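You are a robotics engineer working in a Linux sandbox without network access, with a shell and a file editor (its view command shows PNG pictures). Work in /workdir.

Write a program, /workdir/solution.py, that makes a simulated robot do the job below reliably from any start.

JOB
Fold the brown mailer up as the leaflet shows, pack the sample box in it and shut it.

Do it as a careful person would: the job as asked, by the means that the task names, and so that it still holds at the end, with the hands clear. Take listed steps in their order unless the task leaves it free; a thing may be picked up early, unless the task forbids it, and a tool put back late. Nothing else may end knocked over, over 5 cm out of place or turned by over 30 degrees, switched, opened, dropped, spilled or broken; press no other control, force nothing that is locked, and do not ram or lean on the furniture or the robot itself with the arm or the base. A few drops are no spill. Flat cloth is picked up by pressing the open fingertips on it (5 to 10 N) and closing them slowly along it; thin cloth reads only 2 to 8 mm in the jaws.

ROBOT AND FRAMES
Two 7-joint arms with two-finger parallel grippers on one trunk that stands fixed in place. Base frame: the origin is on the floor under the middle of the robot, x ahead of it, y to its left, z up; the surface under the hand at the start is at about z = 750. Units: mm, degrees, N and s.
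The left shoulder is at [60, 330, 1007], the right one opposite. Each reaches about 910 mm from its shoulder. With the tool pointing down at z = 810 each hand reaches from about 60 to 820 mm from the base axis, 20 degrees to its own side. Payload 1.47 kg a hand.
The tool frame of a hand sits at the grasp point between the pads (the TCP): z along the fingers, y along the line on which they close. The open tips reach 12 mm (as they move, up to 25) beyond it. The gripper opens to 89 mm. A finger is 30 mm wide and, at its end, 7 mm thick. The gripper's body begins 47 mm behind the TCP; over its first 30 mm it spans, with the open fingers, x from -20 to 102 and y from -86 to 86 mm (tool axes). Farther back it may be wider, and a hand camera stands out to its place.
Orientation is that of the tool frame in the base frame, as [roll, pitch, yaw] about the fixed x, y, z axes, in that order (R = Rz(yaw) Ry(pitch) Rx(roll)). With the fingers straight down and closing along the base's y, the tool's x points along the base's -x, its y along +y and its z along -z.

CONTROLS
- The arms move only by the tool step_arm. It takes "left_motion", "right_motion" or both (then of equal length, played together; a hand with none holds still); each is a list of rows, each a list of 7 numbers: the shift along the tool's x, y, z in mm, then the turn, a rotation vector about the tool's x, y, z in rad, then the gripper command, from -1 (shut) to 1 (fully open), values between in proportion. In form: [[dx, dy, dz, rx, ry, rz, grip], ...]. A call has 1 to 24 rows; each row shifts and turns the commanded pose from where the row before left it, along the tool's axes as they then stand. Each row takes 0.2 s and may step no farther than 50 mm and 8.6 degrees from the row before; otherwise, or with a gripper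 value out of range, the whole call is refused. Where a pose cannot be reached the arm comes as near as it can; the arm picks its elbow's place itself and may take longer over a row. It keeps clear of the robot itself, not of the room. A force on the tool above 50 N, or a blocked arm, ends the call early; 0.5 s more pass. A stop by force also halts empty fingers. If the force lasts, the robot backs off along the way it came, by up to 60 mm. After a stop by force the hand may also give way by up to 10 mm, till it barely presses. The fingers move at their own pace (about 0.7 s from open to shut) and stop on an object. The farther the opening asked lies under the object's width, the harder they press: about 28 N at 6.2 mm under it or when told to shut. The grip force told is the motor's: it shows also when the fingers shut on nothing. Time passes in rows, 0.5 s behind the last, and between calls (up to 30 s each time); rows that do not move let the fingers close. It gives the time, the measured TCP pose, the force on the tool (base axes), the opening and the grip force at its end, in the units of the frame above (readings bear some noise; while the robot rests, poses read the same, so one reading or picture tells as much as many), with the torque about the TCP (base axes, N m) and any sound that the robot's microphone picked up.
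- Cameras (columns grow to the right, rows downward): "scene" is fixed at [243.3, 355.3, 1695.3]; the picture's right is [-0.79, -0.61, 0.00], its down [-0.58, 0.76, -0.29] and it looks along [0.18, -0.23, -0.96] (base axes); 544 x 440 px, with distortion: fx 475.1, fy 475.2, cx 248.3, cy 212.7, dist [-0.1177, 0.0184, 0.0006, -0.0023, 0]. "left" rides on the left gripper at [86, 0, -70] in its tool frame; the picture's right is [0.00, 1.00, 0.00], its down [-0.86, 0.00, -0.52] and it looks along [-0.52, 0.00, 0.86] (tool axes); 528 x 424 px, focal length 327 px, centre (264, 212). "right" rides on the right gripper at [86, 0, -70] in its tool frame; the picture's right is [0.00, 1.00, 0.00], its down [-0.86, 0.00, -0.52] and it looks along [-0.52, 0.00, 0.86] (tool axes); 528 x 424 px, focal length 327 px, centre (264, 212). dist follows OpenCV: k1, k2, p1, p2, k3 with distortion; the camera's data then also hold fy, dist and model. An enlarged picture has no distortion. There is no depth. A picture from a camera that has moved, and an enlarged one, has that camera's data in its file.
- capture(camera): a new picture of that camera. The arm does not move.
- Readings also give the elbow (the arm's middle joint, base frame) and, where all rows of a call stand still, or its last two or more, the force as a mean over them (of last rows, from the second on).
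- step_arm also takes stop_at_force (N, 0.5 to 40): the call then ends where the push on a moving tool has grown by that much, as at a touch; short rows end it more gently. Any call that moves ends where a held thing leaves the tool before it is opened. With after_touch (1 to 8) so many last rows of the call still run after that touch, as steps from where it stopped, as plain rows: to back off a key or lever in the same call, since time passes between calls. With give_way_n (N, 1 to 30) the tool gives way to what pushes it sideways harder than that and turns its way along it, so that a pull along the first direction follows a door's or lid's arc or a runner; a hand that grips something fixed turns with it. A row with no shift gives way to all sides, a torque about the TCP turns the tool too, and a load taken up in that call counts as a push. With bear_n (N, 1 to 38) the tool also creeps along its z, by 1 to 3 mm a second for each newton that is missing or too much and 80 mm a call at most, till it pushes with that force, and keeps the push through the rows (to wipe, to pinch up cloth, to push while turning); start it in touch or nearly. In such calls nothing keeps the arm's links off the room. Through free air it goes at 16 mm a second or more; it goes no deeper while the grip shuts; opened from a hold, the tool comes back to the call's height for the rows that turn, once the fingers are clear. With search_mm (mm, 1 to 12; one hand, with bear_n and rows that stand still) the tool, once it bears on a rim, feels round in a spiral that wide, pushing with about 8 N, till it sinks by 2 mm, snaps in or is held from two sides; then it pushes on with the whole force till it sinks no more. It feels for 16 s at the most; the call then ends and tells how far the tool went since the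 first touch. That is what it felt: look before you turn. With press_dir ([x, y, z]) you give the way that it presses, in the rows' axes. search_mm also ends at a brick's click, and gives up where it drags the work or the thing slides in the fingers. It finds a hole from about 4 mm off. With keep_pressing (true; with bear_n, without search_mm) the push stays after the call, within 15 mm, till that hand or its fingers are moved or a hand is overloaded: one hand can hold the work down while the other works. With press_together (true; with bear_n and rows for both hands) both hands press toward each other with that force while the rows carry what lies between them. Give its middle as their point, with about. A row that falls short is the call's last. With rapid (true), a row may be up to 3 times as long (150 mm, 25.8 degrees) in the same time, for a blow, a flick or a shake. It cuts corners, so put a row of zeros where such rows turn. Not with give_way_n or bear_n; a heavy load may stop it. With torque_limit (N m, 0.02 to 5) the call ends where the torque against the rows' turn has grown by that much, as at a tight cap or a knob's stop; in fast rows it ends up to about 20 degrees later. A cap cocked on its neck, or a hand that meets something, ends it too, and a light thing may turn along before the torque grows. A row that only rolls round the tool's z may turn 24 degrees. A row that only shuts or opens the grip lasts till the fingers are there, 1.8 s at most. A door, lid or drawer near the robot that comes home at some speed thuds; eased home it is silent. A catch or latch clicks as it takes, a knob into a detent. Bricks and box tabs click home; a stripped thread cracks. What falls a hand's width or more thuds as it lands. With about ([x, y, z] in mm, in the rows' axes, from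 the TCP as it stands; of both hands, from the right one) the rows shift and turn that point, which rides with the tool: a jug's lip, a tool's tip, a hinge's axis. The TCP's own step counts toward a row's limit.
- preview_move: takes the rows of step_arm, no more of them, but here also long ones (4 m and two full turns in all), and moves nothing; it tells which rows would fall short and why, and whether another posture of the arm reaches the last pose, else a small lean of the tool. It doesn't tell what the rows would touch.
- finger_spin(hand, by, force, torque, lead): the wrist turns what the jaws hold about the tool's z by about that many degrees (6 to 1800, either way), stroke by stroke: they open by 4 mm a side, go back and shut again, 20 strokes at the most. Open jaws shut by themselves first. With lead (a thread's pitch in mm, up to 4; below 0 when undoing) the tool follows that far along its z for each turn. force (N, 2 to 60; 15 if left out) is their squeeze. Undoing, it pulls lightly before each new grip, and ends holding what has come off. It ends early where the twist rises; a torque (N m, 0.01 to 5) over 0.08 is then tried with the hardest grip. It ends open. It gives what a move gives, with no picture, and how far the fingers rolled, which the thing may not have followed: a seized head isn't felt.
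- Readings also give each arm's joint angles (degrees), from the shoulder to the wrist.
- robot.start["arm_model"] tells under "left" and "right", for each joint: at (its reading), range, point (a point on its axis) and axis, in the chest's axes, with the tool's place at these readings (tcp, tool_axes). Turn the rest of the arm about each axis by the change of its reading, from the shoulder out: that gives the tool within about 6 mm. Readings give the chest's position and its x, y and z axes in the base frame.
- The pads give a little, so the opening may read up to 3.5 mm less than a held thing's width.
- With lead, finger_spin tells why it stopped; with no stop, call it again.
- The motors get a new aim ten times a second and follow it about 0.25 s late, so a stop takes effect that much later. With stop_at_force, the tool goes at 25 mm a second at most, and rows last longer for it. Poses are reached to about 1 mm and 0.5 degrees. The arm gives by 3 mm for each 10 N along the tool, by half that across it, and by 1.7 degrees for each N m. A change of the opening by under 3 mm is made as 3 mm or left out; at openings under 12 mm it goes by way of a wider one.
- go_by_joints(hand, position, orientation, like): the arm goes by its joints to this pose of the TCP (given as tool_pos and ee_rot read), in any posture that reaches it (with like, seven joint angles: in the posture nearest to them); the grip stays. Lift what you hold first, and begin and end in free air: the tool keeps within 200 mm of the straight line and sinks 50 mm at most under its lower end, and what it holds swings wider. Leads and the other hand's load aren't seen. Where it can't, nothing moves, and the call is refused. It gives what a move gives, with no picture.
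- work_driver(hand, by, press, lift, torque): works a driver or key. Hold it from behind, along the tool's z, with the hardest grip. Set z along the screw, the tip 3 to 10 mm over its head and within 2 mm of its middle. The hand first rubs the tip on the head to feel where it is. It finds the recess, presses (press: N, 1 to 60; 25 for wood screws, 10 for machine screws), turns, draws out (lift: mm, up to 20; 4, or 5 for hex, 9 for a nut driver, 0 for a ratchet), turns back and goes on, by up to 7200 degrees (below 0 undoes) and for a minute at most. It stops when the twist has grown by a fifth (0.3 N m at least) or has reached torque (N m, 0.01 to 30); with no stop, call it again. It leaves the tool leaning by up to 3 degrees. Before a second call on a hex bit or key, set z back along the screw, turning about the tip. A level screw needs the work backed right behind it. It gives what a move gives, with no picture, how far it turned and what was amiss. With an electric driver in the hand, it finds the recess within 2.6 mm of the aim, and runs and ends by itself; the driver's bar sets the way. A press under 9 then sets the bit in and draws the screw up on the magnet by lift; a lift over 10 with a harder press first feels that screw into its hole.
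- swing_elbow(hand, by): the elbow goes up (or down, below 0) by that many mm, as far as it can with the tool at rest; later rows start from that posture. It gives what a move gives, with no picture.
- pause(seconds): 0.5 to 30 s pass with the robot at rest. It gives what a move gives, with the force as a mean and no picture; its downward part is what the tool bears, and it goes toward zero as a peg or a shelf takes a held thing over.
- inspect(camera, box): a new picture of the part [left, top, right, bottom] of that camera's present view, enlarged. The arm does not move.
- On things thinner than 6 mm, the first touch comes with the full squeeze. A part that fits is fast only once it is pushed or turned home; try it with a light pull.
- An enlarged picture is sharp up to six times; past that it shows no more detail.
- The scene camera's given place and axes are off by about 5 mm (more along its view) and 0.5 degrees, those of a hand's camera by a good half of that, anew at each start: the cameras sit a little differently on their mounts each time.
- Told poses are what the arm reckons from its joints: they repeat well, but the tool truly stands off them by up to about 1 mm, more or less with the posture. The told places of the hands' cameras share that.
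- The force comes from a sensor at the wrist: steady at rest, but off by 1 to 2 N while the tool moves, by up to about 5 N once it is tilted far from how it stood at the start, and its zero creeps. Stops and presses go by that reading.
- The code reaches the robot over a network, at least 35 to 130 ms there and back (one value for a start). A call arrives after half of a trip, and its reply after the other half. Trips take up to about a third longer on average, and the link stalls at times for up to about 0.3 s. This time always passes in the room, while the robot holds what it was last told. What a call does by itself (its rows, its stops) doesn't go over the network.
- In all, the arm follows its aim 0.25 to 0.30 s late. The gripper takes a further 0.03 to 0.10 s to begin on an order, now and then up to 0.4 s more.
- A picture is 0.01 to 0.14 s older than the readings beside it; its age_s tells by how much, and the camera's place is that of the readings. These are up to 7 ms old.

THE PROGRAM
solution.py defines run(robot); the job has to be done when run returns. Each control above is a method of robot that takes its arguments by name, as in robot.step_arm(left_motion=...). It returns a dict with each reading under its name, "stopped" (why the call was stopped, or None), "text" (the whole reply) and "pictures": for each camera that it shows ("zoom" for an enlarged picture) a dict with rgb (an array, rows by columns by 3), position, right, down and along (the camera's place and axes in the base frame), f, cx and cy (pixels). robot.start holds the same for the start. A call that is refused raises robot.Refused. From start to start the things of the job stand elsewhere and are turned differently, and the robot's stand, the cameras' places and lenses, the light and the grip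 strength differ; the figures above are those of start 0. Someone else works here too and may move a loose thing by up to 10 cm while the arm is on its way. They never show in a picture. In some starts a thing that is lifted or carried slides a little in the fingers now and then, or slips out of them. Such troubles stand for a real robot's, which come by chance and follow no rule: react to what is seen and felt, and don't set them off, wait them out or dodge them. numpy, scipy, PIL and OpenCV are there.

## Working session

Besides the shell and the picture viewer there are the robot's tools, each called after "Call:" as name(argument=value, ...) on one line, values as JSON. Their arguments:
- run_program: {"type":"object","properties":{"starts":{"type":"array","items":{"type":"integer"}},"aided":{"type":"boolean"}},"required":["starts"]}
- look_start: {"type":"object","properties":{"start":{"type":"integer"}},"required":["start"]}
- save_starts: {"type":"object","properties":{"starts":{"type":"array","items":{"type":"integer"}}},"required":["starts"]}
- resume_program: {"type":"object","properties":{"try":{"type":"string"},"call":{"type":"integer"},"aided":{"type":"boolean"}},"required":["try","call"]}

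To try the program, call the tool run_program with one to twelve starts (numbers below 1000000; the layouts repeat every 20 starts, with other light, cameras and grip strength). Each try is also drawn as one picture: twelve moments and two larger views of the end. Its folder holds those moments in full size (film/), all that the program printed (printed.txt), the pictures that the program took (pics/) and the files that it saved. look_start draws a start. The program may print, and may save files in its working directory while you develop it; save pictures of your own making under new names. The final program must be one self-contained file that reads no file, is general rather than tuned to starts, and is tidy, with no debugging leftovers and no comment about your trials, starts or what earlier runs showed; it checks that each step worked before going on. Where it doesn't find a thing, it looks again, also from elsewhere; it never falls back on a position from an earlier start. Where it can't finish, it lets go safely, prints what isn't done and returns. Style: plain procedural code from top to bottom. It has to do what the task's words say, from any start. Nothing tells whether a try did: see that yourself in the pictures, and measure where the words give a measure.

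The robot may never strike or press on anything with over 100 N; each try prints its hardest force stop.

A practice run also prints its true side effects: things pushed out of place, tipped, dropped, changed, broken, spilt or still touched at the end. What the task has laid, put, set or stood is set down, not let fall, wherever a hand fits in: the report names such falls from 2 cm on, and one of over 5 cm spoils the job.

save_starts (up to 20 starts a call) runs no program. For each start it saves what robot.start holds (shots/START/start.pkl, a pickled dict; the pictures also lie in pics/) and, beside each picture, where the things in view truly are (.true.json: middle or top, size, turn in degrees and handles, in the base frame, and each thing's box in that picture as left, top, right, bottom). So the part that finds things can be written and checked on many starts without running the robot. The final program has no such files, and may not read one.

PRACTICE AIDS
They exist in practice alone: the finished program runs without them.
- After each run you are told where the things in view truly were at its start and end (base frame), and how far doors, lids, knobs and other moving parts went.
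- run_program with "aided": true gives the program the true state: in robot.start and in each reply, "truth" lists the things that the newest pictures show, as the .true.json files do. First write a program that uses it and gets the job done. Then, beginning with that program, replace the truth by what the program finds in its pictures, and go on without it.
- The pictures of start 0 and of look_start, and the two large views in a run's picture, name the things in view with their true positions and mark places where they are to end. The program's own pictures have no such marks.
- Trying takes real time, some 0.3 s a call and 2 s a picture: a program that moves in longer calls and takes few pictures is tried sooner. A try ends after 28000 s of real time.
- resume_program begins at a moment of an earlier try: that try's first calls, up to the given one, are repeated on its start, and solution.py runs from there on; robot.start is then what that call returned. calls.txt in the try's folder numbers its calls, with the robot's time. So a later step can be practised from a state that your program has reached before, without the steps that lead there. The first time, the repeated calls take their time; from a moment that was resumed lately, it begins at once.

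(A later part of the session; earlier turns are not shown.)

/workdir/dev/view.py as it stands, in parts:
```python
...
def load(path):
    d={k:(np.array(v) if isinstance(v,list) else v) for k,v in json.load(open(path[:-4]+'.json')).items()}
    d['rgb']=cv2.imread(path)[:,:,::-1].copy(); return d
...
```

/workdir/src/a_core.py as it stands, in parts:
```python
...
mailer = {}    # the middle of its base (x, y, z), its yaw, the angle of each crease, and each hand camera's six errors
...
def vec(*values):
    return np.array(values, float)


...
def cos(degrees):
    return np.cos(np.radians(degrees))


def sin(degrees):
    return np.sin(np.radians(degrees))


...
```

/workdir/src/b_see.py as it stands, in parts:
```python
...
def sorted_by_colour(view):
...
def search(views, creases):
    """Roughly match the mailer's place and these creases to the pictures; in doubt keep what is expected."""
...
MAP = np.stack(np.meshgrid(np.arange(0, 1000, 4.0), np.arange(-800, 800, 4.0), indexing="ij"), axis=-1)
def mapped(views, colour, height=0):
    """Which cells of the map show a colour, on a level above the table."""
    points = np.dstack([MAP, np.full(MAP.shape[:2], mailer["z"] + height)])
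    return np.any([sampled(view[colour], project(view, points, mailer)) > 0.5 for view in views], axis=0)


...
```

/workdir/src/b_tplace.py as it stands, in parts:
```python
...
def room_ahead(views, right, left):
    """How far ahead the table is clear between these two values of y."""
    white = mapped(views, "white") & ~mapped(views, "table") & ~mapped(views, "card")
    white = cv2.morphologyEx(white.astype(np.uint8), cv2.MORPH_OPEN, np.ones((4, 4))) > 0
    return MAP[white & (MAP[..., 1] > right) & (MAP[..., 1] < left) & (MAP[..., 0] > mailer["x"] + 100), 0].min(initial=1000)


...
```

```bash
cd /workdir; cat src/b_tplace.py src/d_lid.py src/e_main.py; cat dev/aid.py
```

```text
# ---------------------------------------------------------------- the sample box

def locate_sample():
    for attempt in range(3):
        views = survey(attempt)
        sample = find_sample(views)
        if sample:
            return sample, views
    raise Trouble("the sample box is not to be found")


def carry_sample(sample, way):
    """Take the sample box up and set it down at the end of a way, given as spots for its underside and bearings."""
    held = lambda point, bearing, opening=44: placed(point + vec(0, 0, 10), leaning(0, 0, bearing), opening)
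    at = lambda height, opening: held(vec(*sample[0], mailer["z"] + height), (sample[1] + 20) % 180 - 20, opening)
    path = [held(*station) for station in way]
    travel(-1, at(150, 85), at(0, 85), *path)
    go(-1, at(130, 85), rest=3)
    sample = find_sample([picture(-1)], sample[0])
    if not sample:
        raise Trouble("the sample box has gone")
    go(-1, at(130, 85), at(30, 85))
    if go(-1, at(0, 85), mm=5, rest=1, stop_at_force=6):
        raise Trouble("a finger came down on the sample box")
    go(-1, at(0, 44), mm=2, rest=5)
    for waypoint in [at(15, 44), *path]:
        if not 47 < width(-1) < 55:
            break
        go(-1, waypoint, mm=15, degrees=5, rest=1)
    trace("carried", width(-1))
    if not 47 < width(-1) < 55:
        raise Trouble("the sample box is not in the fingers")
    touch_down(-1, 30)
    trace("set down", fingertip(-1))
    set_opening(-1, 62)
    go(-1, shifted(-1, (0, 0, 70)), mm=10)


def park_sample():
    """Set the sample box aside, out of the way of the blank and the hands."""
    for _ in range(5):
        sample, views = locate_sample()
        if sample[0][1] < -385:
            return
        free = mapped(views + survey(1), "table") | (np.linalg.norm(MAP - sample[0], axis=-1) < 85)
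        free = cv2.erode(cv2.medianBlur(free.astype(np.uint8), 5), np.ones((39, 33))) > 0
        spots = MAP[free & (MAP[..., 1] < -405)]
        if not len(spots):
            raise Trouble("there is no room to set the sample box aside")
        spot = spots[np.argmin(np.linalg.norm(spots - vec(400, -410), axis=1))]
        try:
            carry_sample(sample, [(vec(*spot, mailer["z"] + 12), 90)])
        except Trouble as trouble:
            recover(trouble)
    raise Trouble("the sample box could not be set aside")


# ---------------------------------------------------------------- bringing the blank in front of the robot

TURNING_POINT = 45                                      # how far behind the base's middle the blank balances
ENDS = {0: 221.7, 90: 212.7, 180: 154.7, 270: 212.7}    # the bearing of each of its four ends -> its distance


def at_end(end, camera, place, gap=0.0, height=0.0):
    """Both fingers' narrow sides at an end of the blank, when its turning point is at place (x, y, yaw)."""
    outward = vec(cos(place[2] + end), sin(place[2] + end), 0)
    point = vec(*place[:2], mailer["z"] + height) + (ENDS[end] + gap) * outward
    if end % 180:
        point -= TURNING_POINT * vec(cos(place[2]), sin(place[2]), 0)
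    return placed(point, leaning(*-2 * outward[:2], place[2] + end + camera), 53, -15 * cos(camera))


def room_ahead(views, right, left):
    """How far ahead the table is clear between these two values of y."""
    white = mapped(views, "white") & ~mapped(views, "table") & ~mapped(views, "card")
    white = cv2.morphologyEx(white.astype(np.uint8), cv2.MORPH_OPEN, np.ones((4, 4))) > 0
    return MAP[white & (MAP[..., 1] > right) & (MAP[..., 1] < left) & (MAP[..., 0] > mailer["x"] + 100), 0].min(initial=1000)


def list_strokes(start, turning_x, goal_x):
    """Ways to slide the blank toward its place, best first: the end for each hand, and the stations."""
    options = []
    for end in ENDS:
        bearing = wrap(start[2] + end)
        for part in (1, 0.6, 0.3) if 25 < bearing < 155 else ():
            yaw = start[2] + part * np.clip(-start[2], 35 - bearing, 145 - bearing)
            stations = [start, vec(min(start[0], turning_x), *start[1:]), vec(turning_x, 0, yaw), vec(goal_x if abs(yaw) < 5 else turning_x, 0, yaw)]
            options.append((abs(yaw), {1: end, -1: (end + 180) % 360}, stations))
        push = -vec(cos(bearing), sin(bearing), 0)
        gain = push[:2] @ (vec(turning_x, 0) - start[:2])
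        if gain > 30:
            options += [(1000 - gain, {side: end}, [start, start + min(gain, 140) * push]) for side in HAND]
    return [option[1:] for option in sorted(options, key=lambda option: option[0])]


def plan_stroke(strokes, table_edge):
    """The first stroke that is within reach: each hand's end and camera bearing, and the blank's places."""
    for ends, stations in strokes:
        places = [first + part * (second - first) for first, second in zip(stations, stations[1:])
                  for part in np.linspace(0, 1, 2 + int(np.linalg.norm((second - first) * (1, 1, 4)) / 5))]
        grips = {}
        for side, end in ends.items():
            costs = {camera: posture_for(side, [overhead(side, path[0]), *path])[0] for camera in (0, 180)
                     for path in [[at_end(end, camera, place, 12) for place in places[::8] + places[-1:]]]}
            if min(costs.values()) < np.inf and at_end(end, 0, places[0], 12)[0][0] > table_edge - 10:
                grips[side] = end, min(costs, key=costs.get)
        if len(grips) == len(ends):
            return grips, places
    raise Trouble("the hands cannot reach round the blank")


def slide_blank(grips, places):
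    """Take the blank lightly between the fingers of both hands, end to end, and slide it along."""
    height = lambda side: fingertip(side, -15 * cos(grips[side][1]))[2] - mailer["z"]
    for side in sorted(grips, key=lambda side: side * (aim[side][0][1] - at_end(*grips[side], places[0])[0][1])):
        travel(side, *[at_end(*grips[side], place, 12) for place in places[::8] + places[-1:]])
    for side, grip in grips.items():
        go(side, at_end(*grip, places[0], 15, 40))
        go(side, at_end(*grip, places[0], 15, 7), mm=10, rest=1)
        touch_down(side, 16)
    table = {side: height(side) for side in grips}
    trace("landed", vec(*table.values()))
    if np.ptp(list(table.values())) > 2:
        raise Trouble("a finger came down on the blank")
    level = {side: table[side] + 1 for side in grips}

    def move(steps, lift=0, **options):
        go_together({side: [at_end(*grip, place, gap, level[side] + lift) for place, gap in steps + steps[-1:] * 2]
                     for side, grip in grips.items()}, **options)

    def squeeze(place):
        return np.mean([(force(side) - at_rest[side]) @ vec(cos(place[2] + end), sin(place[2] + end), 0) for side, (end, _) in grips.items()])

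    move([(places[0], 15)])
    at_rest = {side: force(side) for side in grips}
    move([(places[0], gap) for gap in np.linspace(12, 0, 6)])
    gap = 0
    while len(grips) == 2 and squeeze(places[0]) < 1.5 and gap > -3.5:
        gap -= 0.7
        move([(places[0], gap)])
    for first in range(0, len(places), 6):
        stretch = places[first:first + 6]
        move([(place, gap) for place in stretch], stop_at_force=12)
        for side in grips:
            table[side] += 0.5 * (force(side)[2] - at_rest[side][2] > 2)
            level[side] += 0.7 * (table[side] + 1.4 - height(side))
        if len(grips) == 2:
            gap += np.clip(0.25 * (squeeze(stretch[-1]) - 3), -0.6, 0.6)
            if gap < -4.5:
                raise Trouble("the blank is not between the fingers")
    trace("slid", gap)
    for lift in (0, 15, 55, 100):
        move([(places[-1], 6)], lift)
    mailer["z"] += np.mean(list(table.values()))


def place_blank():
    """Bring the blank squarely in front of the robot, its lid pointing away."""
    misses = 0
    for _ in range(12):
        views = survey(misses)
        keep(views)
        if not find_blank(views):
            misses += 1
            continue
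        compare(0)
        table_edge = MAP[mapped(views, "table").sum(axis=1) > 30, 0, 0].min()
        goal_x = max(min(420, room_ahead(views, -150, 150) - 285), table_edge + 135)
        turning_x = min(goal_x + TURNING_POINT, room_ahead(views, min(mailer["y"], 0) - 150, max(mailer["y"], 0) + 150) - 240)
        trace("plan", table_edge, goal_x, turning_x, vec(mailer["x"], mailer["y"], mailer["yaw"]))
        start = vec(mailer["x"] + TURNING_POINT * cos(mailer["yaw"]), mailer["y"] + TURNING_POINT * sin(mailer["yaw"]), wrap(mailer["yaw"]))
        try:
            if abs(mailer["x"] - goal_x) < 10 and abs(mailer["y"]) < 25 and abs(wrap(mailer["yaw"])) < 5:
                calibrate()
                return
            slide_blank(*plan_stroke(list_strokes(start, turning_x, goal_x + TURNING_POINT), table_edge))
        except Trouble as trouble:
            recover(trouble)
    raise Trouble("the blank could not be brought in front of the robot")


# ---------------------------------------------------------------- the lid

LID_HINGE = vec(57.5, 0, 54.9)
LID = 109.5


def fold_wing(side):
    hold(-side, -27, -18 * side, -7, 16)
    keys = ((-30, 36, 5, 42), (0, 34, 0, 42), (50, 36, -12, 35), (75, 38, -20, 30), (90, 38, -24, 28), (125, 38, -24, 25), (160, 39, -24, 22), (172, 39, -24, 22))
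    path = [behind_ear(side, 1, *key, hinge=(59, 87, 102 if key[0] > 80 else 92)) for key in keys]
    approach(side, path, back=90)
    go(side, *path[1:], mm=8, rest=2)
    trace("wing in")
    wait(25)
    go(side, *path[-2:2:-1], mm=4)
    go(side, drawn_back(path[3], 90), mm=20)
    let_go(-side)


def forward(angle):
    """The direction that leans from upright toward the mailer's front by this angle."""
    return vec(-sin(angle), 0, cos(angle))


def crosswise(lean):
    """A tool that leans toward the mailer's front and closes along its depth."""
    z, x = -forward(lean), vec(0, 1, 0)
    return np.column_stack([x, np.cross(z, x), z])


def on_tuck_flap(lid, flap, opening, radius=18):
    point = LID_HINGE + LID * forward(lid) + radius * forward(lid + flap)
    return on_mailer(point, crosswise(lid + flap), opening)


def fold_tuck_flap():
    """Fold the tuck flap over and bend the lid back, out of the sample box's way."""
    hold(1, -56.5, 45, 0, 45, 20, 54.6)
    arc = [on_tuck_flap(-2 - 68 * part, 110 * part, 0) for part in np.linspace(0, 1, 8)]
    approach(-1, [on_tuck_flap(-2, 0, 60), *arc], back=45)
    set_opening(-1, 0)
    trace("pinched", width(-1))
    go(-1, *arc, mm=6, rest=2)
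    wait(10)
    go(-1, on_tuck_flap(-55, 88, 0), on_tuck_flap(-40, 65, 0), mm=6)
    set_opening(-1, 40)
    go(-1, on_tuck_flap(-40, 65, 40, 90), mm=15)
    let_go(1)


def pack_sample():
    sample, _ = locate_sample()
    frame = turn("z", mailer["yaw"])
    way = [(origin() + frame @ vec(*spot), mailer["yaw"] + 90) for spot in ((-35, -190, 15), (-35, -190, 75), (-35, 0, 75), (-3, 0, 70), (-3, 0, CARD + 12))]
    carry_sample(sample, way)


def on_lid(lid, lean, opening, back=20):
    """The rear finger's tip on the lid, this far from the tuck flap."""
    point = LID_HINGE + (LID - back) * forward(lid) + CARD / 2 * forward(lid - 90)
    if lid < 0:
        point = LID_HINGE + LID * forward(lid) + vec(CARD / 2, 0, -back)
    return on_mailer(point, crosswise(lean), opening, 0, opening / 2)


def astride_lid(lid, flap, radius=30):
    """The rear finger on the lid, the front one on the tuck flap."""
    span = -20 * forward(lid) + CARD / 2 * forward(lid - 90) - radius * forward(lid + flap) - CARD / 2 * forward(lid + flap - 90)
    return on_lid(lid, np.degrees(np.arctan2(span[2], span[0])), np.linalg.norm(span))


def closing_path():
    return [on_lid(-52, 0, 80, -8), on_lid(-36, 0, 80, 13), on_lid(-18, 0, 80, 16), on_lid(0, 0, 80), on_lid(20, 0, 80), on_lid(38, -5, 80, 17),
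            on_lid(54, -10, 80, 16), on_lid(54, -10, 44, 16), astride_lid(54, 75), astride_lid(54, 95), astride_lid(55, 114), astride_lid(63, 114), astride_lid(71, 112),
            on_lid(73, 30, 46), on_lid(80, 20, 52)]


def shut_lid():
    hold(1, -10, 114.9, 0, 50, 16, 32.6, 24)    # the upper finger bears on the side wall, the lower one is outside it
    trace("held")
    path = closing_path()
    approach(-1, path, up=70)
    for pose in path:
        go(-1, pose, mm=6, degrees=5, rest=2)
    trace("close", width(-1))
    let_go(1)
    go(-1, on_lid(85, 10, 52), on_lid(94, 10, 52), mm=2, rest=2)
    trace("down")
    wait(20)
    go(-1, shifted(-1, (0, 0, 20)), mm=2)
    trace("off")
    go(-1, shifted(-1, (0, 0, 80)))


# ---------------------------------------------------------------- the job

def achieve(what, step, expected, done, stand=stand_back):
    """Do a step and look at the result, till it is done. The creases should then stand at the expected angles."""
    for _ in range(4):
        trace("STEP", what)
        try:
            step()
        except Trouble as trouble:
            recover(trouble)
        look(expected, stand)
        if done():
            return
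    raise Trouble(f"could not {what}")


def fold_walls():
    achieve("crease the back wall", crease_back_wall, {"base": 43, "back wall": 0}, lambda: mailer["base"] > 30)
    achieve("crease the front wall", crease_front_wall, {"base": 43, "back wall": 0, "front wall": 25}, lambda: mailer["front wall"] > 12)
    achieve("tip the blank onto its base", tip_onto_base, {"base": 0, "back wall": 43, "front wall": 25}, lambda: mailer["base"] < 6)
    mailer["base"] = 0
    achieve("fold the front wall up", fold_front_wall, {"back wall": 38, "front wall": 90, "left front ear": -26, "right front ear": -26},
            lambda: mailer["front wall"] > 75)
    achieve("fold the back wall up", fold_back_wall, {"back wall": 94, "left back ear": -36, "right back ear": -36, "front wall": 88},
            lambda: mailer["back wall"] > 86)


def fold_all_ears():
    for side, hand in HAND.items():
        ears = {hand + " back ear": 96, hand + " front ear": 96}
        achieve(f"fold the {hand} ears in", lambda: fold_ears(side), {"back wall": 88, **ears}, lambda: min(mailer[name] for name in ears) > 60)
    mailer["front wall"] = 82    # the ears have drawn it in; the pictures cannot tell how far
    achieve("set the walls upright", set_walls, {"back wall": 88}, lambda: mailer["front wall"] > 85 and 85.5 < mailer["back wall"] < 89.5)


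def lock_sides():
    for side, hand in HAND.items():
        sounds.clear()
        rolled = {hand + " outer wall": 90, hand + " wall top": 90, hand + " inner wall": 90}
        achieve(f"lock the {hand} side", lambda: close_side(side), {"back wall": 88, **rolled},
                lambda: mailer[hand + " outer wall"] > 80 and "click" in sounds)


def fold_lid():
    for side, hand in HAND.items():
        achieve(f"fold the {hand} wing in", lambda: fold_wing(side), {hand + " wing": 100, "lid": 0}, lambda: mailer[hand + " wing"] > 84)
    achieve("fold the tuck flap over", fold_tuck_flap, {"lid": -36, "tuck flap": 62}, lambda: mailer["tuck flap"] > 45 and mailer["lid"] < -20)


def sample_inside():
    """Whether the latest pictures show the sample box on the base, clear of where the wings and the tuck flap go."""
    sample = find_sample(seen, origin()[:2], CARD)
    if not sample:
        return False
    u, v, _ = np.abs(in_mailer(vec(*sample[0], 0)))
    along, across = abs(cos(sample[1] - mailer["yaw"])), abs(sin(sample[1] - mailer["yaw"]))
    return u + 55 * along + 26 * across < 51 and v + 55 * across + 26 * along < 87


def pack():
    achieve("put the sample box in", pack_sample, {}, sample_inside)


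def shut():
    achieve("shut the lid", shut_lid, {"lid": 90, "tuck flap": 90}, lambda: min(mailer["lid"], mailer["tuck flap"]) > 80, stand_low)
    for side in HAND:
        stand_back(side)


STAGES = (("set the sample box aside", park_sample), ("square up the blank", place_blank), ("fold the walls up", fold_walls),
          ("fold the ears in", fold_all_ears), ("lock the sides", lock_sides), ("fold the wings and the tuck flap", fold_lid),
          ("pack the sample box", pack), ("shut the mailer", shut))


def run(robot):
    global machine
    machine = robot
    noted(robot.start)
    holding.clear()
    aim.update({side: (*measured(side), width(side)) for side in HAND})
    mailer.clear()
    mailer.update(dict.fromkeys(PANELS, 0.0), x=0, y=0, z=TABLE_HEIGHT, yaw=0)
    for number, (_, stage) in enumerate(STAGES):
        try:
            stage()
        except (Trouble, robot.Refused) as trouble:
            recover(trouble)
            print("Not done:", ", ".join(what for what, _ in STAGES[number:]))
            return
    print("The mailer is folded, packed and shut.")
import builtins
np.set_printoptions(precision=1,suppress=True,linewidth=200)
TRUTH={}
SHORT={'front wall':'F','back wall':'B','lid':'Lid','tuck flap':'T'}
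for s_,c_ in (('left','l'),('right','r')):
    for n_,k_ in (('outer wall','O'),('wall top','W'),('inner wall','I'),('front ear','FE'),('back ear','BE'),('wing','G')): SHORT[s_+' '+n_]=c_+k_
FRESH=[]
_noted=noted
def noted(reply):
    if reply.get('truth'):
        FRESH[:]=[t['name'].replace('brown mailer ','').replace('lid wing','wing') for t in reply['truth']]
        for t in reply['truth']: TRUTH[t['name'].replace('brown mailer ','').replace('lid wing','wing')]=t
    for l in reply.get('text','').split('\n'):
        if l and not l.startswith(('time_s','left_','right_','chest','left joints allow','right joints allow','stopped','stops so far','taken','picture','truth','scene','left','right','zoom')): log('   ~',l[:150])
    if 'left_joint angles' in reply:
        with open('joints.txt','a') as f: builtins.print(reply['time_s'],*[' '.join('%.0f'%x for x in reply[h+k])+' |' for h in ('left','right') for k in ('_tool_pos','_joint angles','_elbow')],file=f)
    return _noted(reply)
def log(*a):
    with open('log.txt','a') as f: builtins.print(*[round(float(x),1) if isinstance(x,(float,np.floating)) else x for x in a],file=f)
SHOW=set()
def trace(*a):
    if a[0]=='stop':
        if 'as much as was asked' not in str(a[1]): log('  !',str(a[1])[:170])
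        return
    t=TRUTH.get('brown mailer'); s=''
    if t:
        d=in_mailer(vec(*t['centre']))
        s=f"d{d[0]:.0f},{d[1]:.0f},{d[2]-1:.0f},{wrap(t['yaw']+90-mailer['yaw']):.0f}{' tilt%d'%t['tilt'] if t['tilt'] else ''}|"+' '.join(f"{v}={TRUTH[k]['now']:.0f}" for k,v in SHORT.items() if k in FRESH and abs(TRUTH[k]['now'])>=1 and (not SHOW or v in SHOW))
    f=' '.join(HAND[h][0].upper()+','.join('%.1f'%x for x in force(h)) for h in (1,-1) if np.linalg.norm(force(h))>.8)
    log('%.0fs'%last['time_s'],*a,s+'|'+f)
def true_pose():
    t=TRUTH['brown mailer']; mailer.update(x=t['centre'][0],y=t['centre'][1],z=750,yaw=wrap(t['yaw']+90)); mailer.update({k:TRUTH[k]['now'] for k in PANELS if k in TRUTH})
def snap(cam): return noted(robot.capture(camera=cam))['pictures'][cam]
def begin(r):
    global robot,machine
    robot=machine=r; noted(r.start); mailer.update(dict.fromkeys(PANELS,0.0),x=420,y=0,z=750,yaw=0)
    import pickle; r.start.setdefault('arm_model',pickle.load(open('/workdir/shots/10/start.pkl','rb'))['arm_model'])
    if 'left_tool_pos' not in r.start: wait(.5)
    for s in (1,-1): aim[s]=(*measured(s), 0 if width(s)<2 else width(s))
KEPT=[0]
def keep(views,expected=None):
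    import pickle
    KEPT[0]+=1
    with open('look%02d.pkl'%KEPT[0],'wb') as f: pickle.dump(dict(views=[{k:v for k,v in w.items() if k in('rgb','position','right','down','along','f','cx','cy','side')} for w in views],expected=expected,mailer=dict(mailer),truth=dict(TRUTH),fresh=list(FRESH),time=last['time_s']),f)
def restore(run):
    import pickle,glob
    S=[pickle.load(open(f,'rb')) for f in sorted(glob.glob(f'/workdir/runs/{run}/state*.pkl'))]
    S=[x for x in S if x[0]<=last['time_s']+1]; mailer.update(S[-1][1]); log('restored',S[-1][0],last['time_s'])
    for s in (1,-1): aim[s]=(*aim[s][:2],88)
    with open('state00.pkl','wb') as f: pickle.dump(S[-1],f)
def compare(count):
    import pickle
    with open('state%02d.pkl'%KEPT[0],'wb') as f: pickle.dump((last['time_s'],dict(mailer)),f)
    t=TRUTH.get('brown mailer'); s=''
    if t:
        d=in_mailer(vec(*t['centre'])); s=f"d{d[0]:.1f},{d[1]:.1f},{d[2]-1:.1f},{wrap(t['yaw']+90-mailer['yaw']):.1f} "
    log('%.0fs look%02d'%(last['time_s'],KEPT[0]),count,s+' '.join(f"{v}={mailer[k]:.0f}"+(f"/{TRUTH[k]['now']:.0f}" if k in FRESH else '') for k,v in SHORT.items() if abs(mailer[k])>2.5 or k in FRESH and abs(TRUTH[k]['now'])>2.5))
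do_job=run
```

```bash
cd /workdir; cat runs/069_start72/log.txt | cut -c1-200; ls runs/069_start72 runs/069_start72/film; dev/at 069_start72
```

```text
9s samples [(236.66803741455078, array([ 401.4, -212.4]), 120.96375465393066)] d429,165,0,-29||
19s samples [(239.77458953857422, array([ 401.2, -216. ]), 121.60750198364258)] d429,165,0,-29||
30s carried 51.2 d429,165,0,-29||
37s set down [ 400.4 -411.8  757.8] d429,165,0,-29||
49s samples [(240.0, array([ 402., -412.]), 90.0)] d429,165,0,-29||
50s blank 0.9 {'x': np.float64(424.0), 'y': np.float64(164.0), 'yaw': -28} d429,165,0,-29||
50s look01 0 d4.6,4.8,0.0,-0.1 
50s plan 244.0 391.0 436.0 [422.7 163.  -28.9] d5,5,0,-0||
78s landed [0.2 0.3] d5,5,0,-0||R-0.2,-0.1,1.0
103s slid -1.5 d55,-156,1,29||L0.3,3.8,-0.1 R-0.1,-3.0,0.1
123s blank 0.9 {'x': np.float64(392.0), 'y': np.float64(-4.0), 'yaw': 0} d55,-156,1,29||
123s look02 0 d4.3,3.0,0.7,-0.2 
123s plan 244.0 379.0 424.0 [391.7  -3.    0.2] d4,3,1,-0||
147s landed [ 0.  -0.2] d4,3,1,-0||
157s slid -1.3 d-8,3,-0,-0||L-0.3,3.3,-0.1 R0.1,-3.0,0.4
173s blank 0.9 {'x': np.float64(380.0), 'y': np.float64(-4.0), 'yaw': 0} d-8,3,-0,-0||
173s look03 0 d4.3,3.4,-0.2,-0.3 
173s plan 244.0 391.0 436.0 [379.7  -3.4   0.3] d4,3,-0,-0||
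198s landed [ 0.1 -0.1] d4,3,-0,-0||R-0.4,0.2,0.8
207s slid -1.6 d16,3,-0,-0||L-0.0,3.0,-0.0 R-0.4,-2.4,0.4
224s blank 0.9 {'x': np.float64(392.0), 'y': np.float64(0.0), 'yaw': 0} d16,3,-0,-0||
224s look04 0 d4.0,2.8,-0.2,-0.5 
224s plan 244.0 395.0 440.0 [392.   -2.8   0.5] d4,3,-0,-0||
262s calibrated [ 1.7  1.1 -0.1 -0.6  0.1 -0.3 -3.5  2.7  5.8  0.4 -0.  -0.4] d1,0,-0,-1||L-1.6,0.7,-0.1
262s STEP crease the back wall d1,0,-0,-1||L-1.6,0.7,-0.1
299s push -0.2 d2,0,1,-1||L-2.0,2.0,22.4 R-7.9,0.6,2.0
302s under d2,-1,3,0 tilt2|B=2|L-1.4,1.7,22.1 R-5.8,0.1,0.3
317s up d55,-2,57,0 tilt85|F=4 B=85 lO=2|L-0.8,1.5,22.0 R-1.3,-0.2,0.8
332s creased d19,-1,40,0 tilt44|F=1 B=44|L-0.4,0.7,0.2
348s look06 338 d16.5,0.5,39.8,-0.3 B=-0/44
348s STEP crease the front wall d16,0,40,-0 tilt44|F=1 B=44|L-1.1,0.9,-0.1
376s bent d21,0,43,-0 tilt48|F=65 B=48|L3.5,-0.3,3.4 R-5.5,-0.5,4.0
389s creased d17,0,41,-0 tilt44|F=36 B=44|L-1.1,0.1,0.0
402s look07 432 d15.5,0.3,40.8,-0.5 F=32/36 B=-0/44
402s STEP tip the blank onto its base d16,0,41,-1 tilt44|F=36 B=44|L-1.1,0.9,-0.4
418s tipped d-2,-0,4,-1 tilt4|F=36 B=7 Lid=-3|L-0.2,0.9,0.5
431s look08 349 d2.2,-0.2,15.8,-0.6 F=35/36 B=-0/17
431s STEP tip the blank onto its base d2,-0,16,-1 tilt16|F=36 B=17|L-1.4,1.1,-0.5
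446s tipped d0,-0,4,-1 tilt4|F=36 B=6 Lid=-3|L0.1,1.0,0.7
458s look09 349 d2.0,0.1,14.8,-0.6 F=35/36 B=-0/16
458s STEP tip the blank onto its base d2,0,15,-1 tilt14|F=36 B=16|L-1.2,1.2,-0.1
473s tipped d0,0,4,-1 tilt3|F=36 B=6 Lid=-3|L-0.3,0.9,0.8
486s look10 344 d2.1,0.0,13.8,-0.6 F=35/36 B=-0/15
486s STEP tip the blank onto its base d2,0,14,-1 tilt13|F=36 B=15|L-1.5,1.2,-0.1
501s tipped d0,0,4,-1 tilt3|F=36 B=6 Lid=-3|L-0.3,1.0,0.5
512s look11 342 d1.0,0.1,12.8,-0.5 F=36/36 B=-0/14
512s recover could not tip the blank onto its base d1,0,13,-1 tilt13|F=36 B=14|L-1.4,0.8,-0.1
runs/069_start72:
calls.txt
film
film.png
joints.txt
log.txt
look01.pkl
look02.pkl
look03.pkl
look04.pkl
look05.pkl
look06.pkl
look07.pkl
look08.pkl
look09.pkl
look10.pkl
look11.pkl
pics
printed.txt
solution.py
state01.pkl
state02.pkl
state03.pkl
state04.pkl
state06.pkl
state07.pkl
state08.pkl
state09.pkl
state10.pkl
state11.pkl

runs/069_start72/film:
00_0s.png
01_25s.png
02_56s.png
03_84s.png
04_115s.png
05_147s.png
06_176s.png
07_221s.png
08_281s.png
09_348s.png
10_435s.png
11_513s.png
/workdir/runs/069_start72 01:35 02:70 03:99 04:128 06:188 07:211 08:225 09:239 10:252 11:265
```

View /workdir/runs/069_start72/film.png

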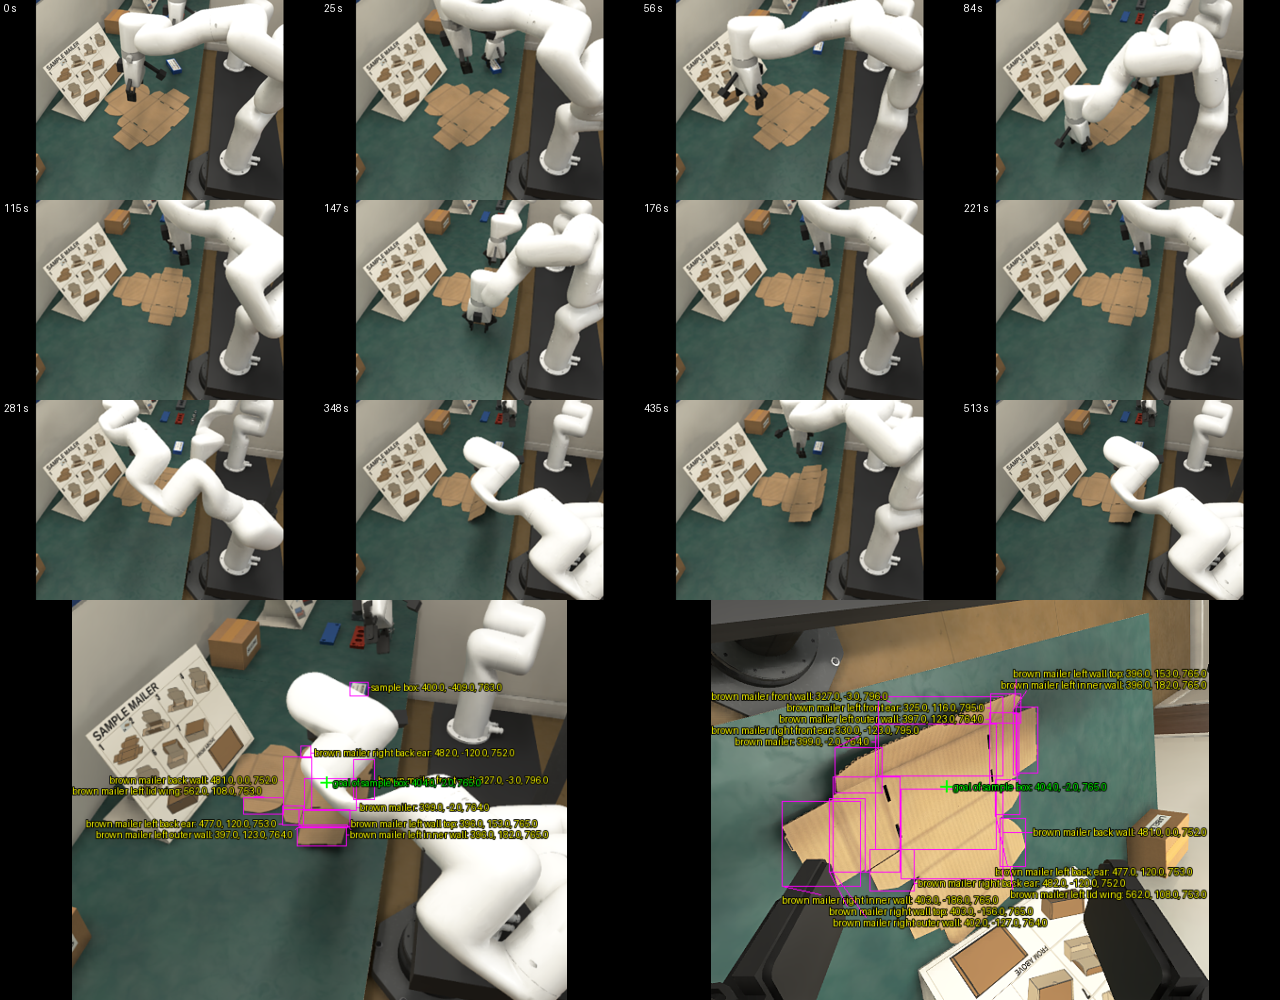

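```bash
cd /workdir; cat > /tmp/v.py <<'E'
import pickle,numpy as np,cv2
ims=[]
for n in (4,5,8):
    d=pickle.load(open('runs/069_start72/look%02d.pkl'%n,'rb'))
    for v in d['views'][:2]: ims.append(v['rgb'])
    print(n,[ (k,t.get('centre'),t.get('size'),t.get('yaw')) for k,t in d['truth'].items() if 'leaf' in k or 'card' in k])
im=np.vstack([np.hstack(ims[0:2]),np.hstack(ims[2:4]),np.hstack(ims[4:6])])
cv2.imwrite('/tmp/v.png',im[...,::-1])
E
python /tmp/v.py
```

```text
4 [('leaflet', [782.0, 46.0, 883.0], [420.0, 193.0, 265.0], -101.0)]
5 [('leaflet', [782.0, 46.0, 883.0], [420.0, 193.0, 265.0], -101.0)]
8 [('leaflet', [782.0, 46.0, 883.0], [420.0, 193.0, 265.0], -101.0)]
```

View /tmp/v.png

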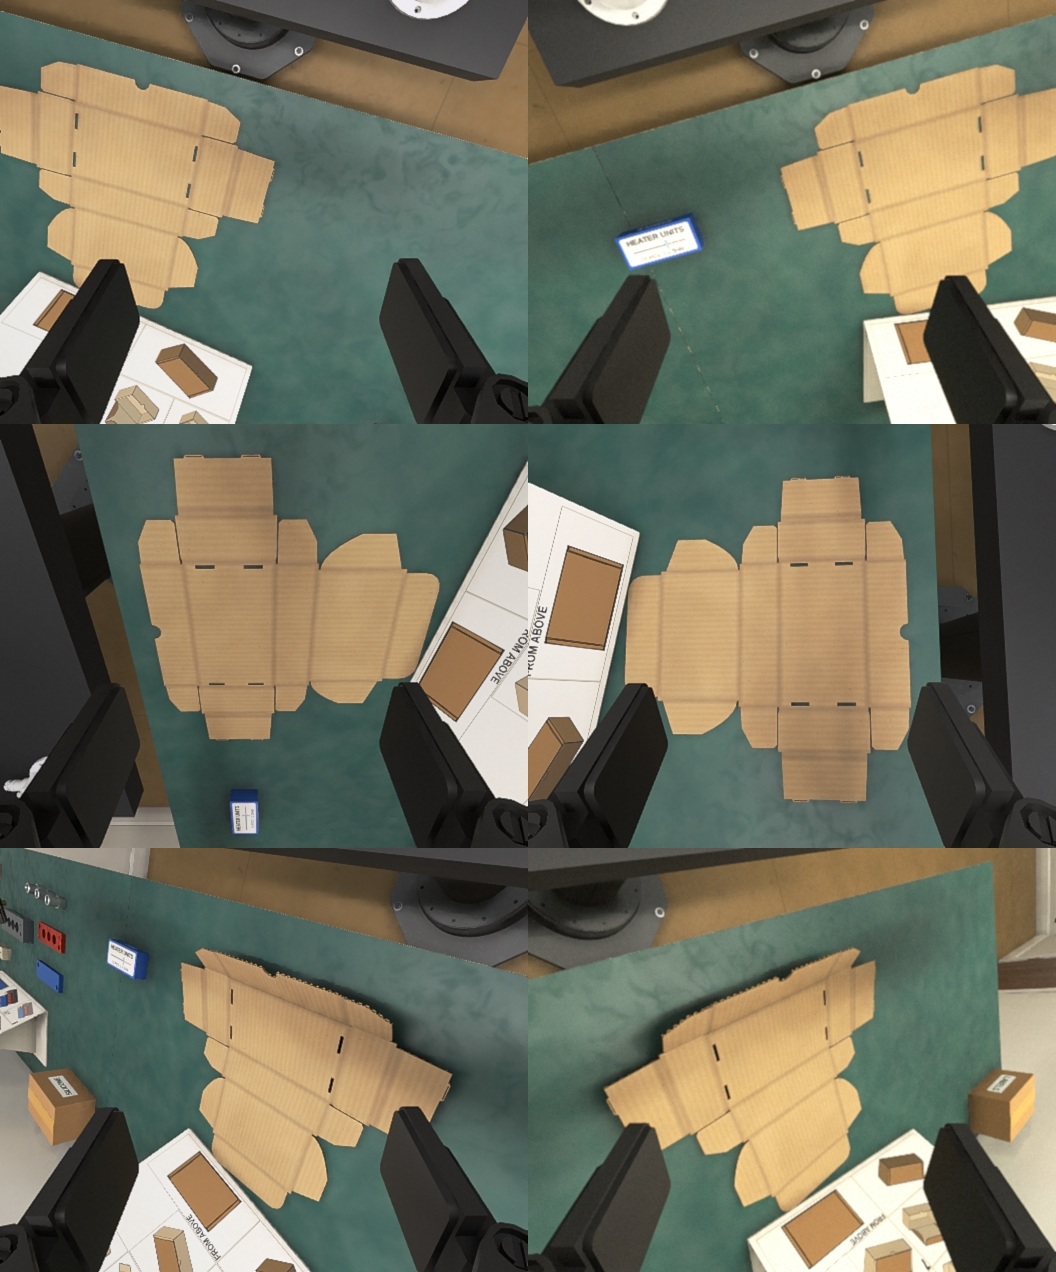

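```bash
cd /workdir; cat dev/off.py | head -30; cat > /tmp/room.py <<'E'
import sys,glob,pickle,re
sys.path.insert(0,'dev')
import numpy as np,cv2
G={}
exec(''.join(open('src/'+f).read() for f in ('a_core.py','b_see.py','b_tplace.py')),G)
G['trace']=lambda *a:None
globals().update(G)
E_=pickle.load(open('dev/edges.pkl','rb'))
print(E_ if not isinstance(E_,dict) else {k:np.round(v) for k,v in E_.items()})
def foot(t,right,left):
    c=np.array(t['centre'][:2]); yaw=t['yaw']; a=vec(cos(yaw),sin(yaw)); n=vec(-a[1],a[0]); n*=-np.sign(n[0])
    p=c+n*t['size'][1]/2+np.linspace(-210,210,421)[:,None]*a
    return p[(p[:,1]>right)&(p[:,1]<left),0].min(initial=1000)
def v2(views,right,left,k=3):
    white=np.zeros(MAP.shape[:2],bool)
    for v in views:
        white|=cv2.morphologyEx(mapped([v],'white').astype(np.uint8),cv2.MORPH_OPEN,np.ones((k,k)))>0
    return MAP[white & (MAP[..., 1] > right) & (MAP[..., 1] < left) & (MAP[..., 0] > 560), 0].min(initial=1000)
for f in sorted(glob.glob('runs/06[0-9]_*/look0[1-4].pkl')):
    d=pickle.load(open(f,'rb'))
    if len(d['views'])!=2 or d['expected'] is not None or 'leaflet' not in d['truth']: continue
    mailer.clear(); mailer.update(d['mailer'])
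    t=d['truth']['brown mailer']; mailer['x']=t['centre'][0]
    V=[sorted_by_colour(dict(v)) for v in d['views']]
    T=foot(d['truth']['leaflet'],-110,110)
    te=MAP[mapped(V, "table").sum(axis=1) > 30, 0, 0].min()
    print(f[5:-4],'L',int(re.search(r'start(\d+)',f).group(1))%20,'edge',te,'true %.0f'%T,'old %+.0f'%(room_ahead(V,-110,110)-T),'v2 %+.0f %+.0f'%(v2(V,-110,110)-T,v2(V,-110,110,2)-T))
E
python /tmp/room.py
```

```text
# offline access to the sources
import glob,pickle,time
for f in sorted(glob.glob('/workdir/src/*.py')): exec(open(f).read())
np.set_printoptions(precision=1,suppress=True,linewidth=200)
_d=pickle.load(open('/workdir/shots/10/start.pkl','rb')); last.update(_d); import types; machine=types.SimpleNamespace(start=_d)
def trace(*a): pass
def report(side,path,tag=''):
    t=time.time(); c,q=posture_for(side,[overhead(side, path[0]),*path])
    if q is None: print(tag,'NONE'); return
    T=[q]
    for p in split(overhead(side, path[0]),path,40,10): T.append(solve(side,T[-1],p,8))
    T=np.array(T); print(tag,'cost %.0f'%c,'min',T.min(0).round().astype(int),'max',T.max(0).round().astype(int),'%.1fs'%(time.time()-t))
import sys; sys.path.insert(0,'/workdir/dev'); import coll
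def local():
    mailer.update(x=0,y=0,z=0,yaw=0)
def chk(p,ang,lim=5,skip=()): return coll.check(p[:2],p[2],ang,lim=lim,skip=skip)
def gap(a,b): return round(coll.between(a[:2],a[2],b[:2],b[2]))
mailer.update(dict.fromkeys(PANELS,0.0),x=420,y=0,z=750,yaw=0)
def truth_of(i):
    import json
    T={}
    for c in ('scene','left','right'):
        t=json.load(open(f'/workdir/shots/{i}/pics/000_{c}.true.json')); t=t if isinstance(t,list) else t['things']
        T.update({x['name']:x for x in t})
    return T
def overlay(view,scale=1):
    im=cv2.resize(view['rgb'][:,:,::-1],None,fx=scale,fy=scale,interpolation=cv2.INTER_CUBIC); px=project(view,corners(mailer),mailer)
    for rim in silhouette(view,px)[1]: cv2.polylines(im,[np.round(((px[rim]+.5)*scale-.5)*16).astype(np.int32)],True,(255,0,255),1,cv2.LINE_AA,4)
    return im
def keep(*a): pass
{0: np.float64(192.0), 1: np.float64(254.0), 2: np.float64(244.0), 3: np.float64(300.0), 4: np.float64(300.0), 5: np.float64(208.0), 6: np.float64(200.0), 7: np.float64(298.0), 8: np.float64(194.0), 9: np.float64(304.0), 10: np.float64(242.0), 11: np.float64(234.0), 12: np.float64(244.0), 13: np.float64(212.0), 14: np.float64(204.0), 15: np.float64(286.0), 16: np.float64(308.0), 17: np.float64(348.0), 18: np.float64(348.0), 19: np.float64(234.0)}
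061_start26/look01 L 6 edge 200.0 true 635 old +129 v2 +9 +1
061_start26/look02 L 6 edge 200.0 true 637 old +131 v2 +11 +3
061_start26/look03 L 6 edge 200.0 true 637 old +143 v2 +23 +27
061_start27/look03 L 7 edge 300.0 true 760 old +16 v2 +12 +16
061_start27/look04 L 7 edge 300.0 true 760 old +16 v2 +12 +16
061_start36/look02 L 16 edge 300.0 true 742 old +14 v2 +6 +10
061_start36/look03 L 16 edge 296.0 true 742 old +14 v2 +6 +10
061_start36/look04 L 16 edge 296.0 true 742 old +10 v2 +6 +10
061_start38/look02 L 18 edge 348.0 true 813 old +11 v2 +7 +11
061_start38/look03 L 18 edge 348.0 true 813 old +107 v2 +7 +11
061_start38/look04 L 18 edge 348.0 true 813 old +11 v2 +7 -73
062_start36/look02 L 16 edge 296.0 true 742 old +18 v2 +6 +10
062_start36/look03 L 16 edge 296.0 true 742 old +14 v2 +6 +14
062_start38/look02 L 18 edge 348.0 true 813 old +11 v2 +7 +11
062_start38/look03 L 18 edge 348.0 true 813 old +15 v2 +7 +11
063_start48/look02 L 8 edge 196.0 true 661 old +11 v2 +7 +11
063_start48/look03 L 8 edge 196.0 true 661 old +11 v2 +7 +7
063_start49/look02 L 9 edge 296.0 true 749 old +7 v2 +3 +7
063_start51/look02 L 11 edge 248.0 true 1000 old -88 v2 -120 -88
063_start52/look01 L 12 edge 248.0 true 653 old +15 v2 +3 +7
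063_start52/look02 L 12 edge 248.0 true 653 old +7 v2 +3 +7
063_start53/look01 L 13 edge 196.0 true 657 old +15 v2 +11 +15
063_start53/look02 L 13 edge 196.0 true 657 old +15 v2 +11 +15
063_start53/look03 L 13 edge 196.0 true 657 old +15 v2 +11 +15
063_start55/look02 L 15 edge 300.0 true 765 old +43 v2 +15 +43
063_start55/look03 L 15 edge 300.0 true 765 old +51 v2 +15 +51
069_start46/look01 L 6 edge 192.0 true 635 old +5 v2 +1 +1
069_start46/look02 L 6 edge 192.0 true 635 old +9 v2 +1 +1
069_start46/look03 L 6 edge 196.0 true 635 old +9 v2 +1 +5
069_start56/look02 L 16 edge 296.0 true 743 old +13 v2 +9 +13
069_start56/look03 L 16 edge 296.0 true 743 old +13 v2 +9 +13
069_start57/look02 L 17 edge 348.0 true 798 old +10 v2 +6 +10
069_start57/look03 L 17 edge 348.0 true 798 old +10 v2 +6 +10
069_start59/look01 L 19 edge 252.0 true 711 old +129 v2 +1 +5
069_start59/look02 L 19 edge 252.0 true 711 old +129 v2 +1 +5
069_start59/look03 L 19 edge 252.0 true 711 old +129 v2 +1 +5
069_start72/look02 L 12 edge 244.0 true 653 old +11 v2 +3 +3
069_start72/look03 L 12 edge 244.0 true 653 old +35 v2 +3 +3
069_start72/look04 L 12 edge 244.0 true 653 old +35 v2 +3 +3
```

```bash
cd /workdir; cat > /tmp/v.py <<'E'
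exec(open('dev/off.py').read())
rows_=[]
for f in ('061_start26/look01','061_start26/look03','063_start55/look02'):
    d=pickle.load(open('runs/%s.pkl'%f,'rb'))
    V=[sorted_by_colour(dict(v)) for v in d['views']]
    r=[]
    for v in V:
        im=v['rgb'].copy(); im[v['white']]=(255,0,255)
        r.append(im)
    rows_.append(np.hstack(r))
cv2.imwrite('/tmp/v.png',np.vstack(rows_)[...,::-1])
E
python /tmp/v.py; grep plan runs/069_start46/log.txt runs/063_start52/log.txt | cut -c1-120
```

```text
runs/069_start46/log.txt:56s plan 192.0 355.0 400.0 [359.5 219.9  38.5] d-1,-2,0,1||L0.2,0.9,0.6
runs/069_start46/log.txt:130s plan 192.0 359.0 404.0 [361.7 -24.6  34.8] d-0,-3,1,0||L0.1,1.2,0.6
runs/069_start46/log.txt:198s plan 196.0 359.0 404.0 [357.8   2.4  -0.2] d2,-2,1,0||L0.4,0.9,0.6
runs/063_start52/log.txt:53s plan 248.0 383.0 428.0 [428.3 165.9 -29.3] d1,0,0,0||
runs/063_start52/log.txt:129s plan 248.0 383.0 416.0 [382.8   0.4  -0.1] d2,-0,0,0||
```

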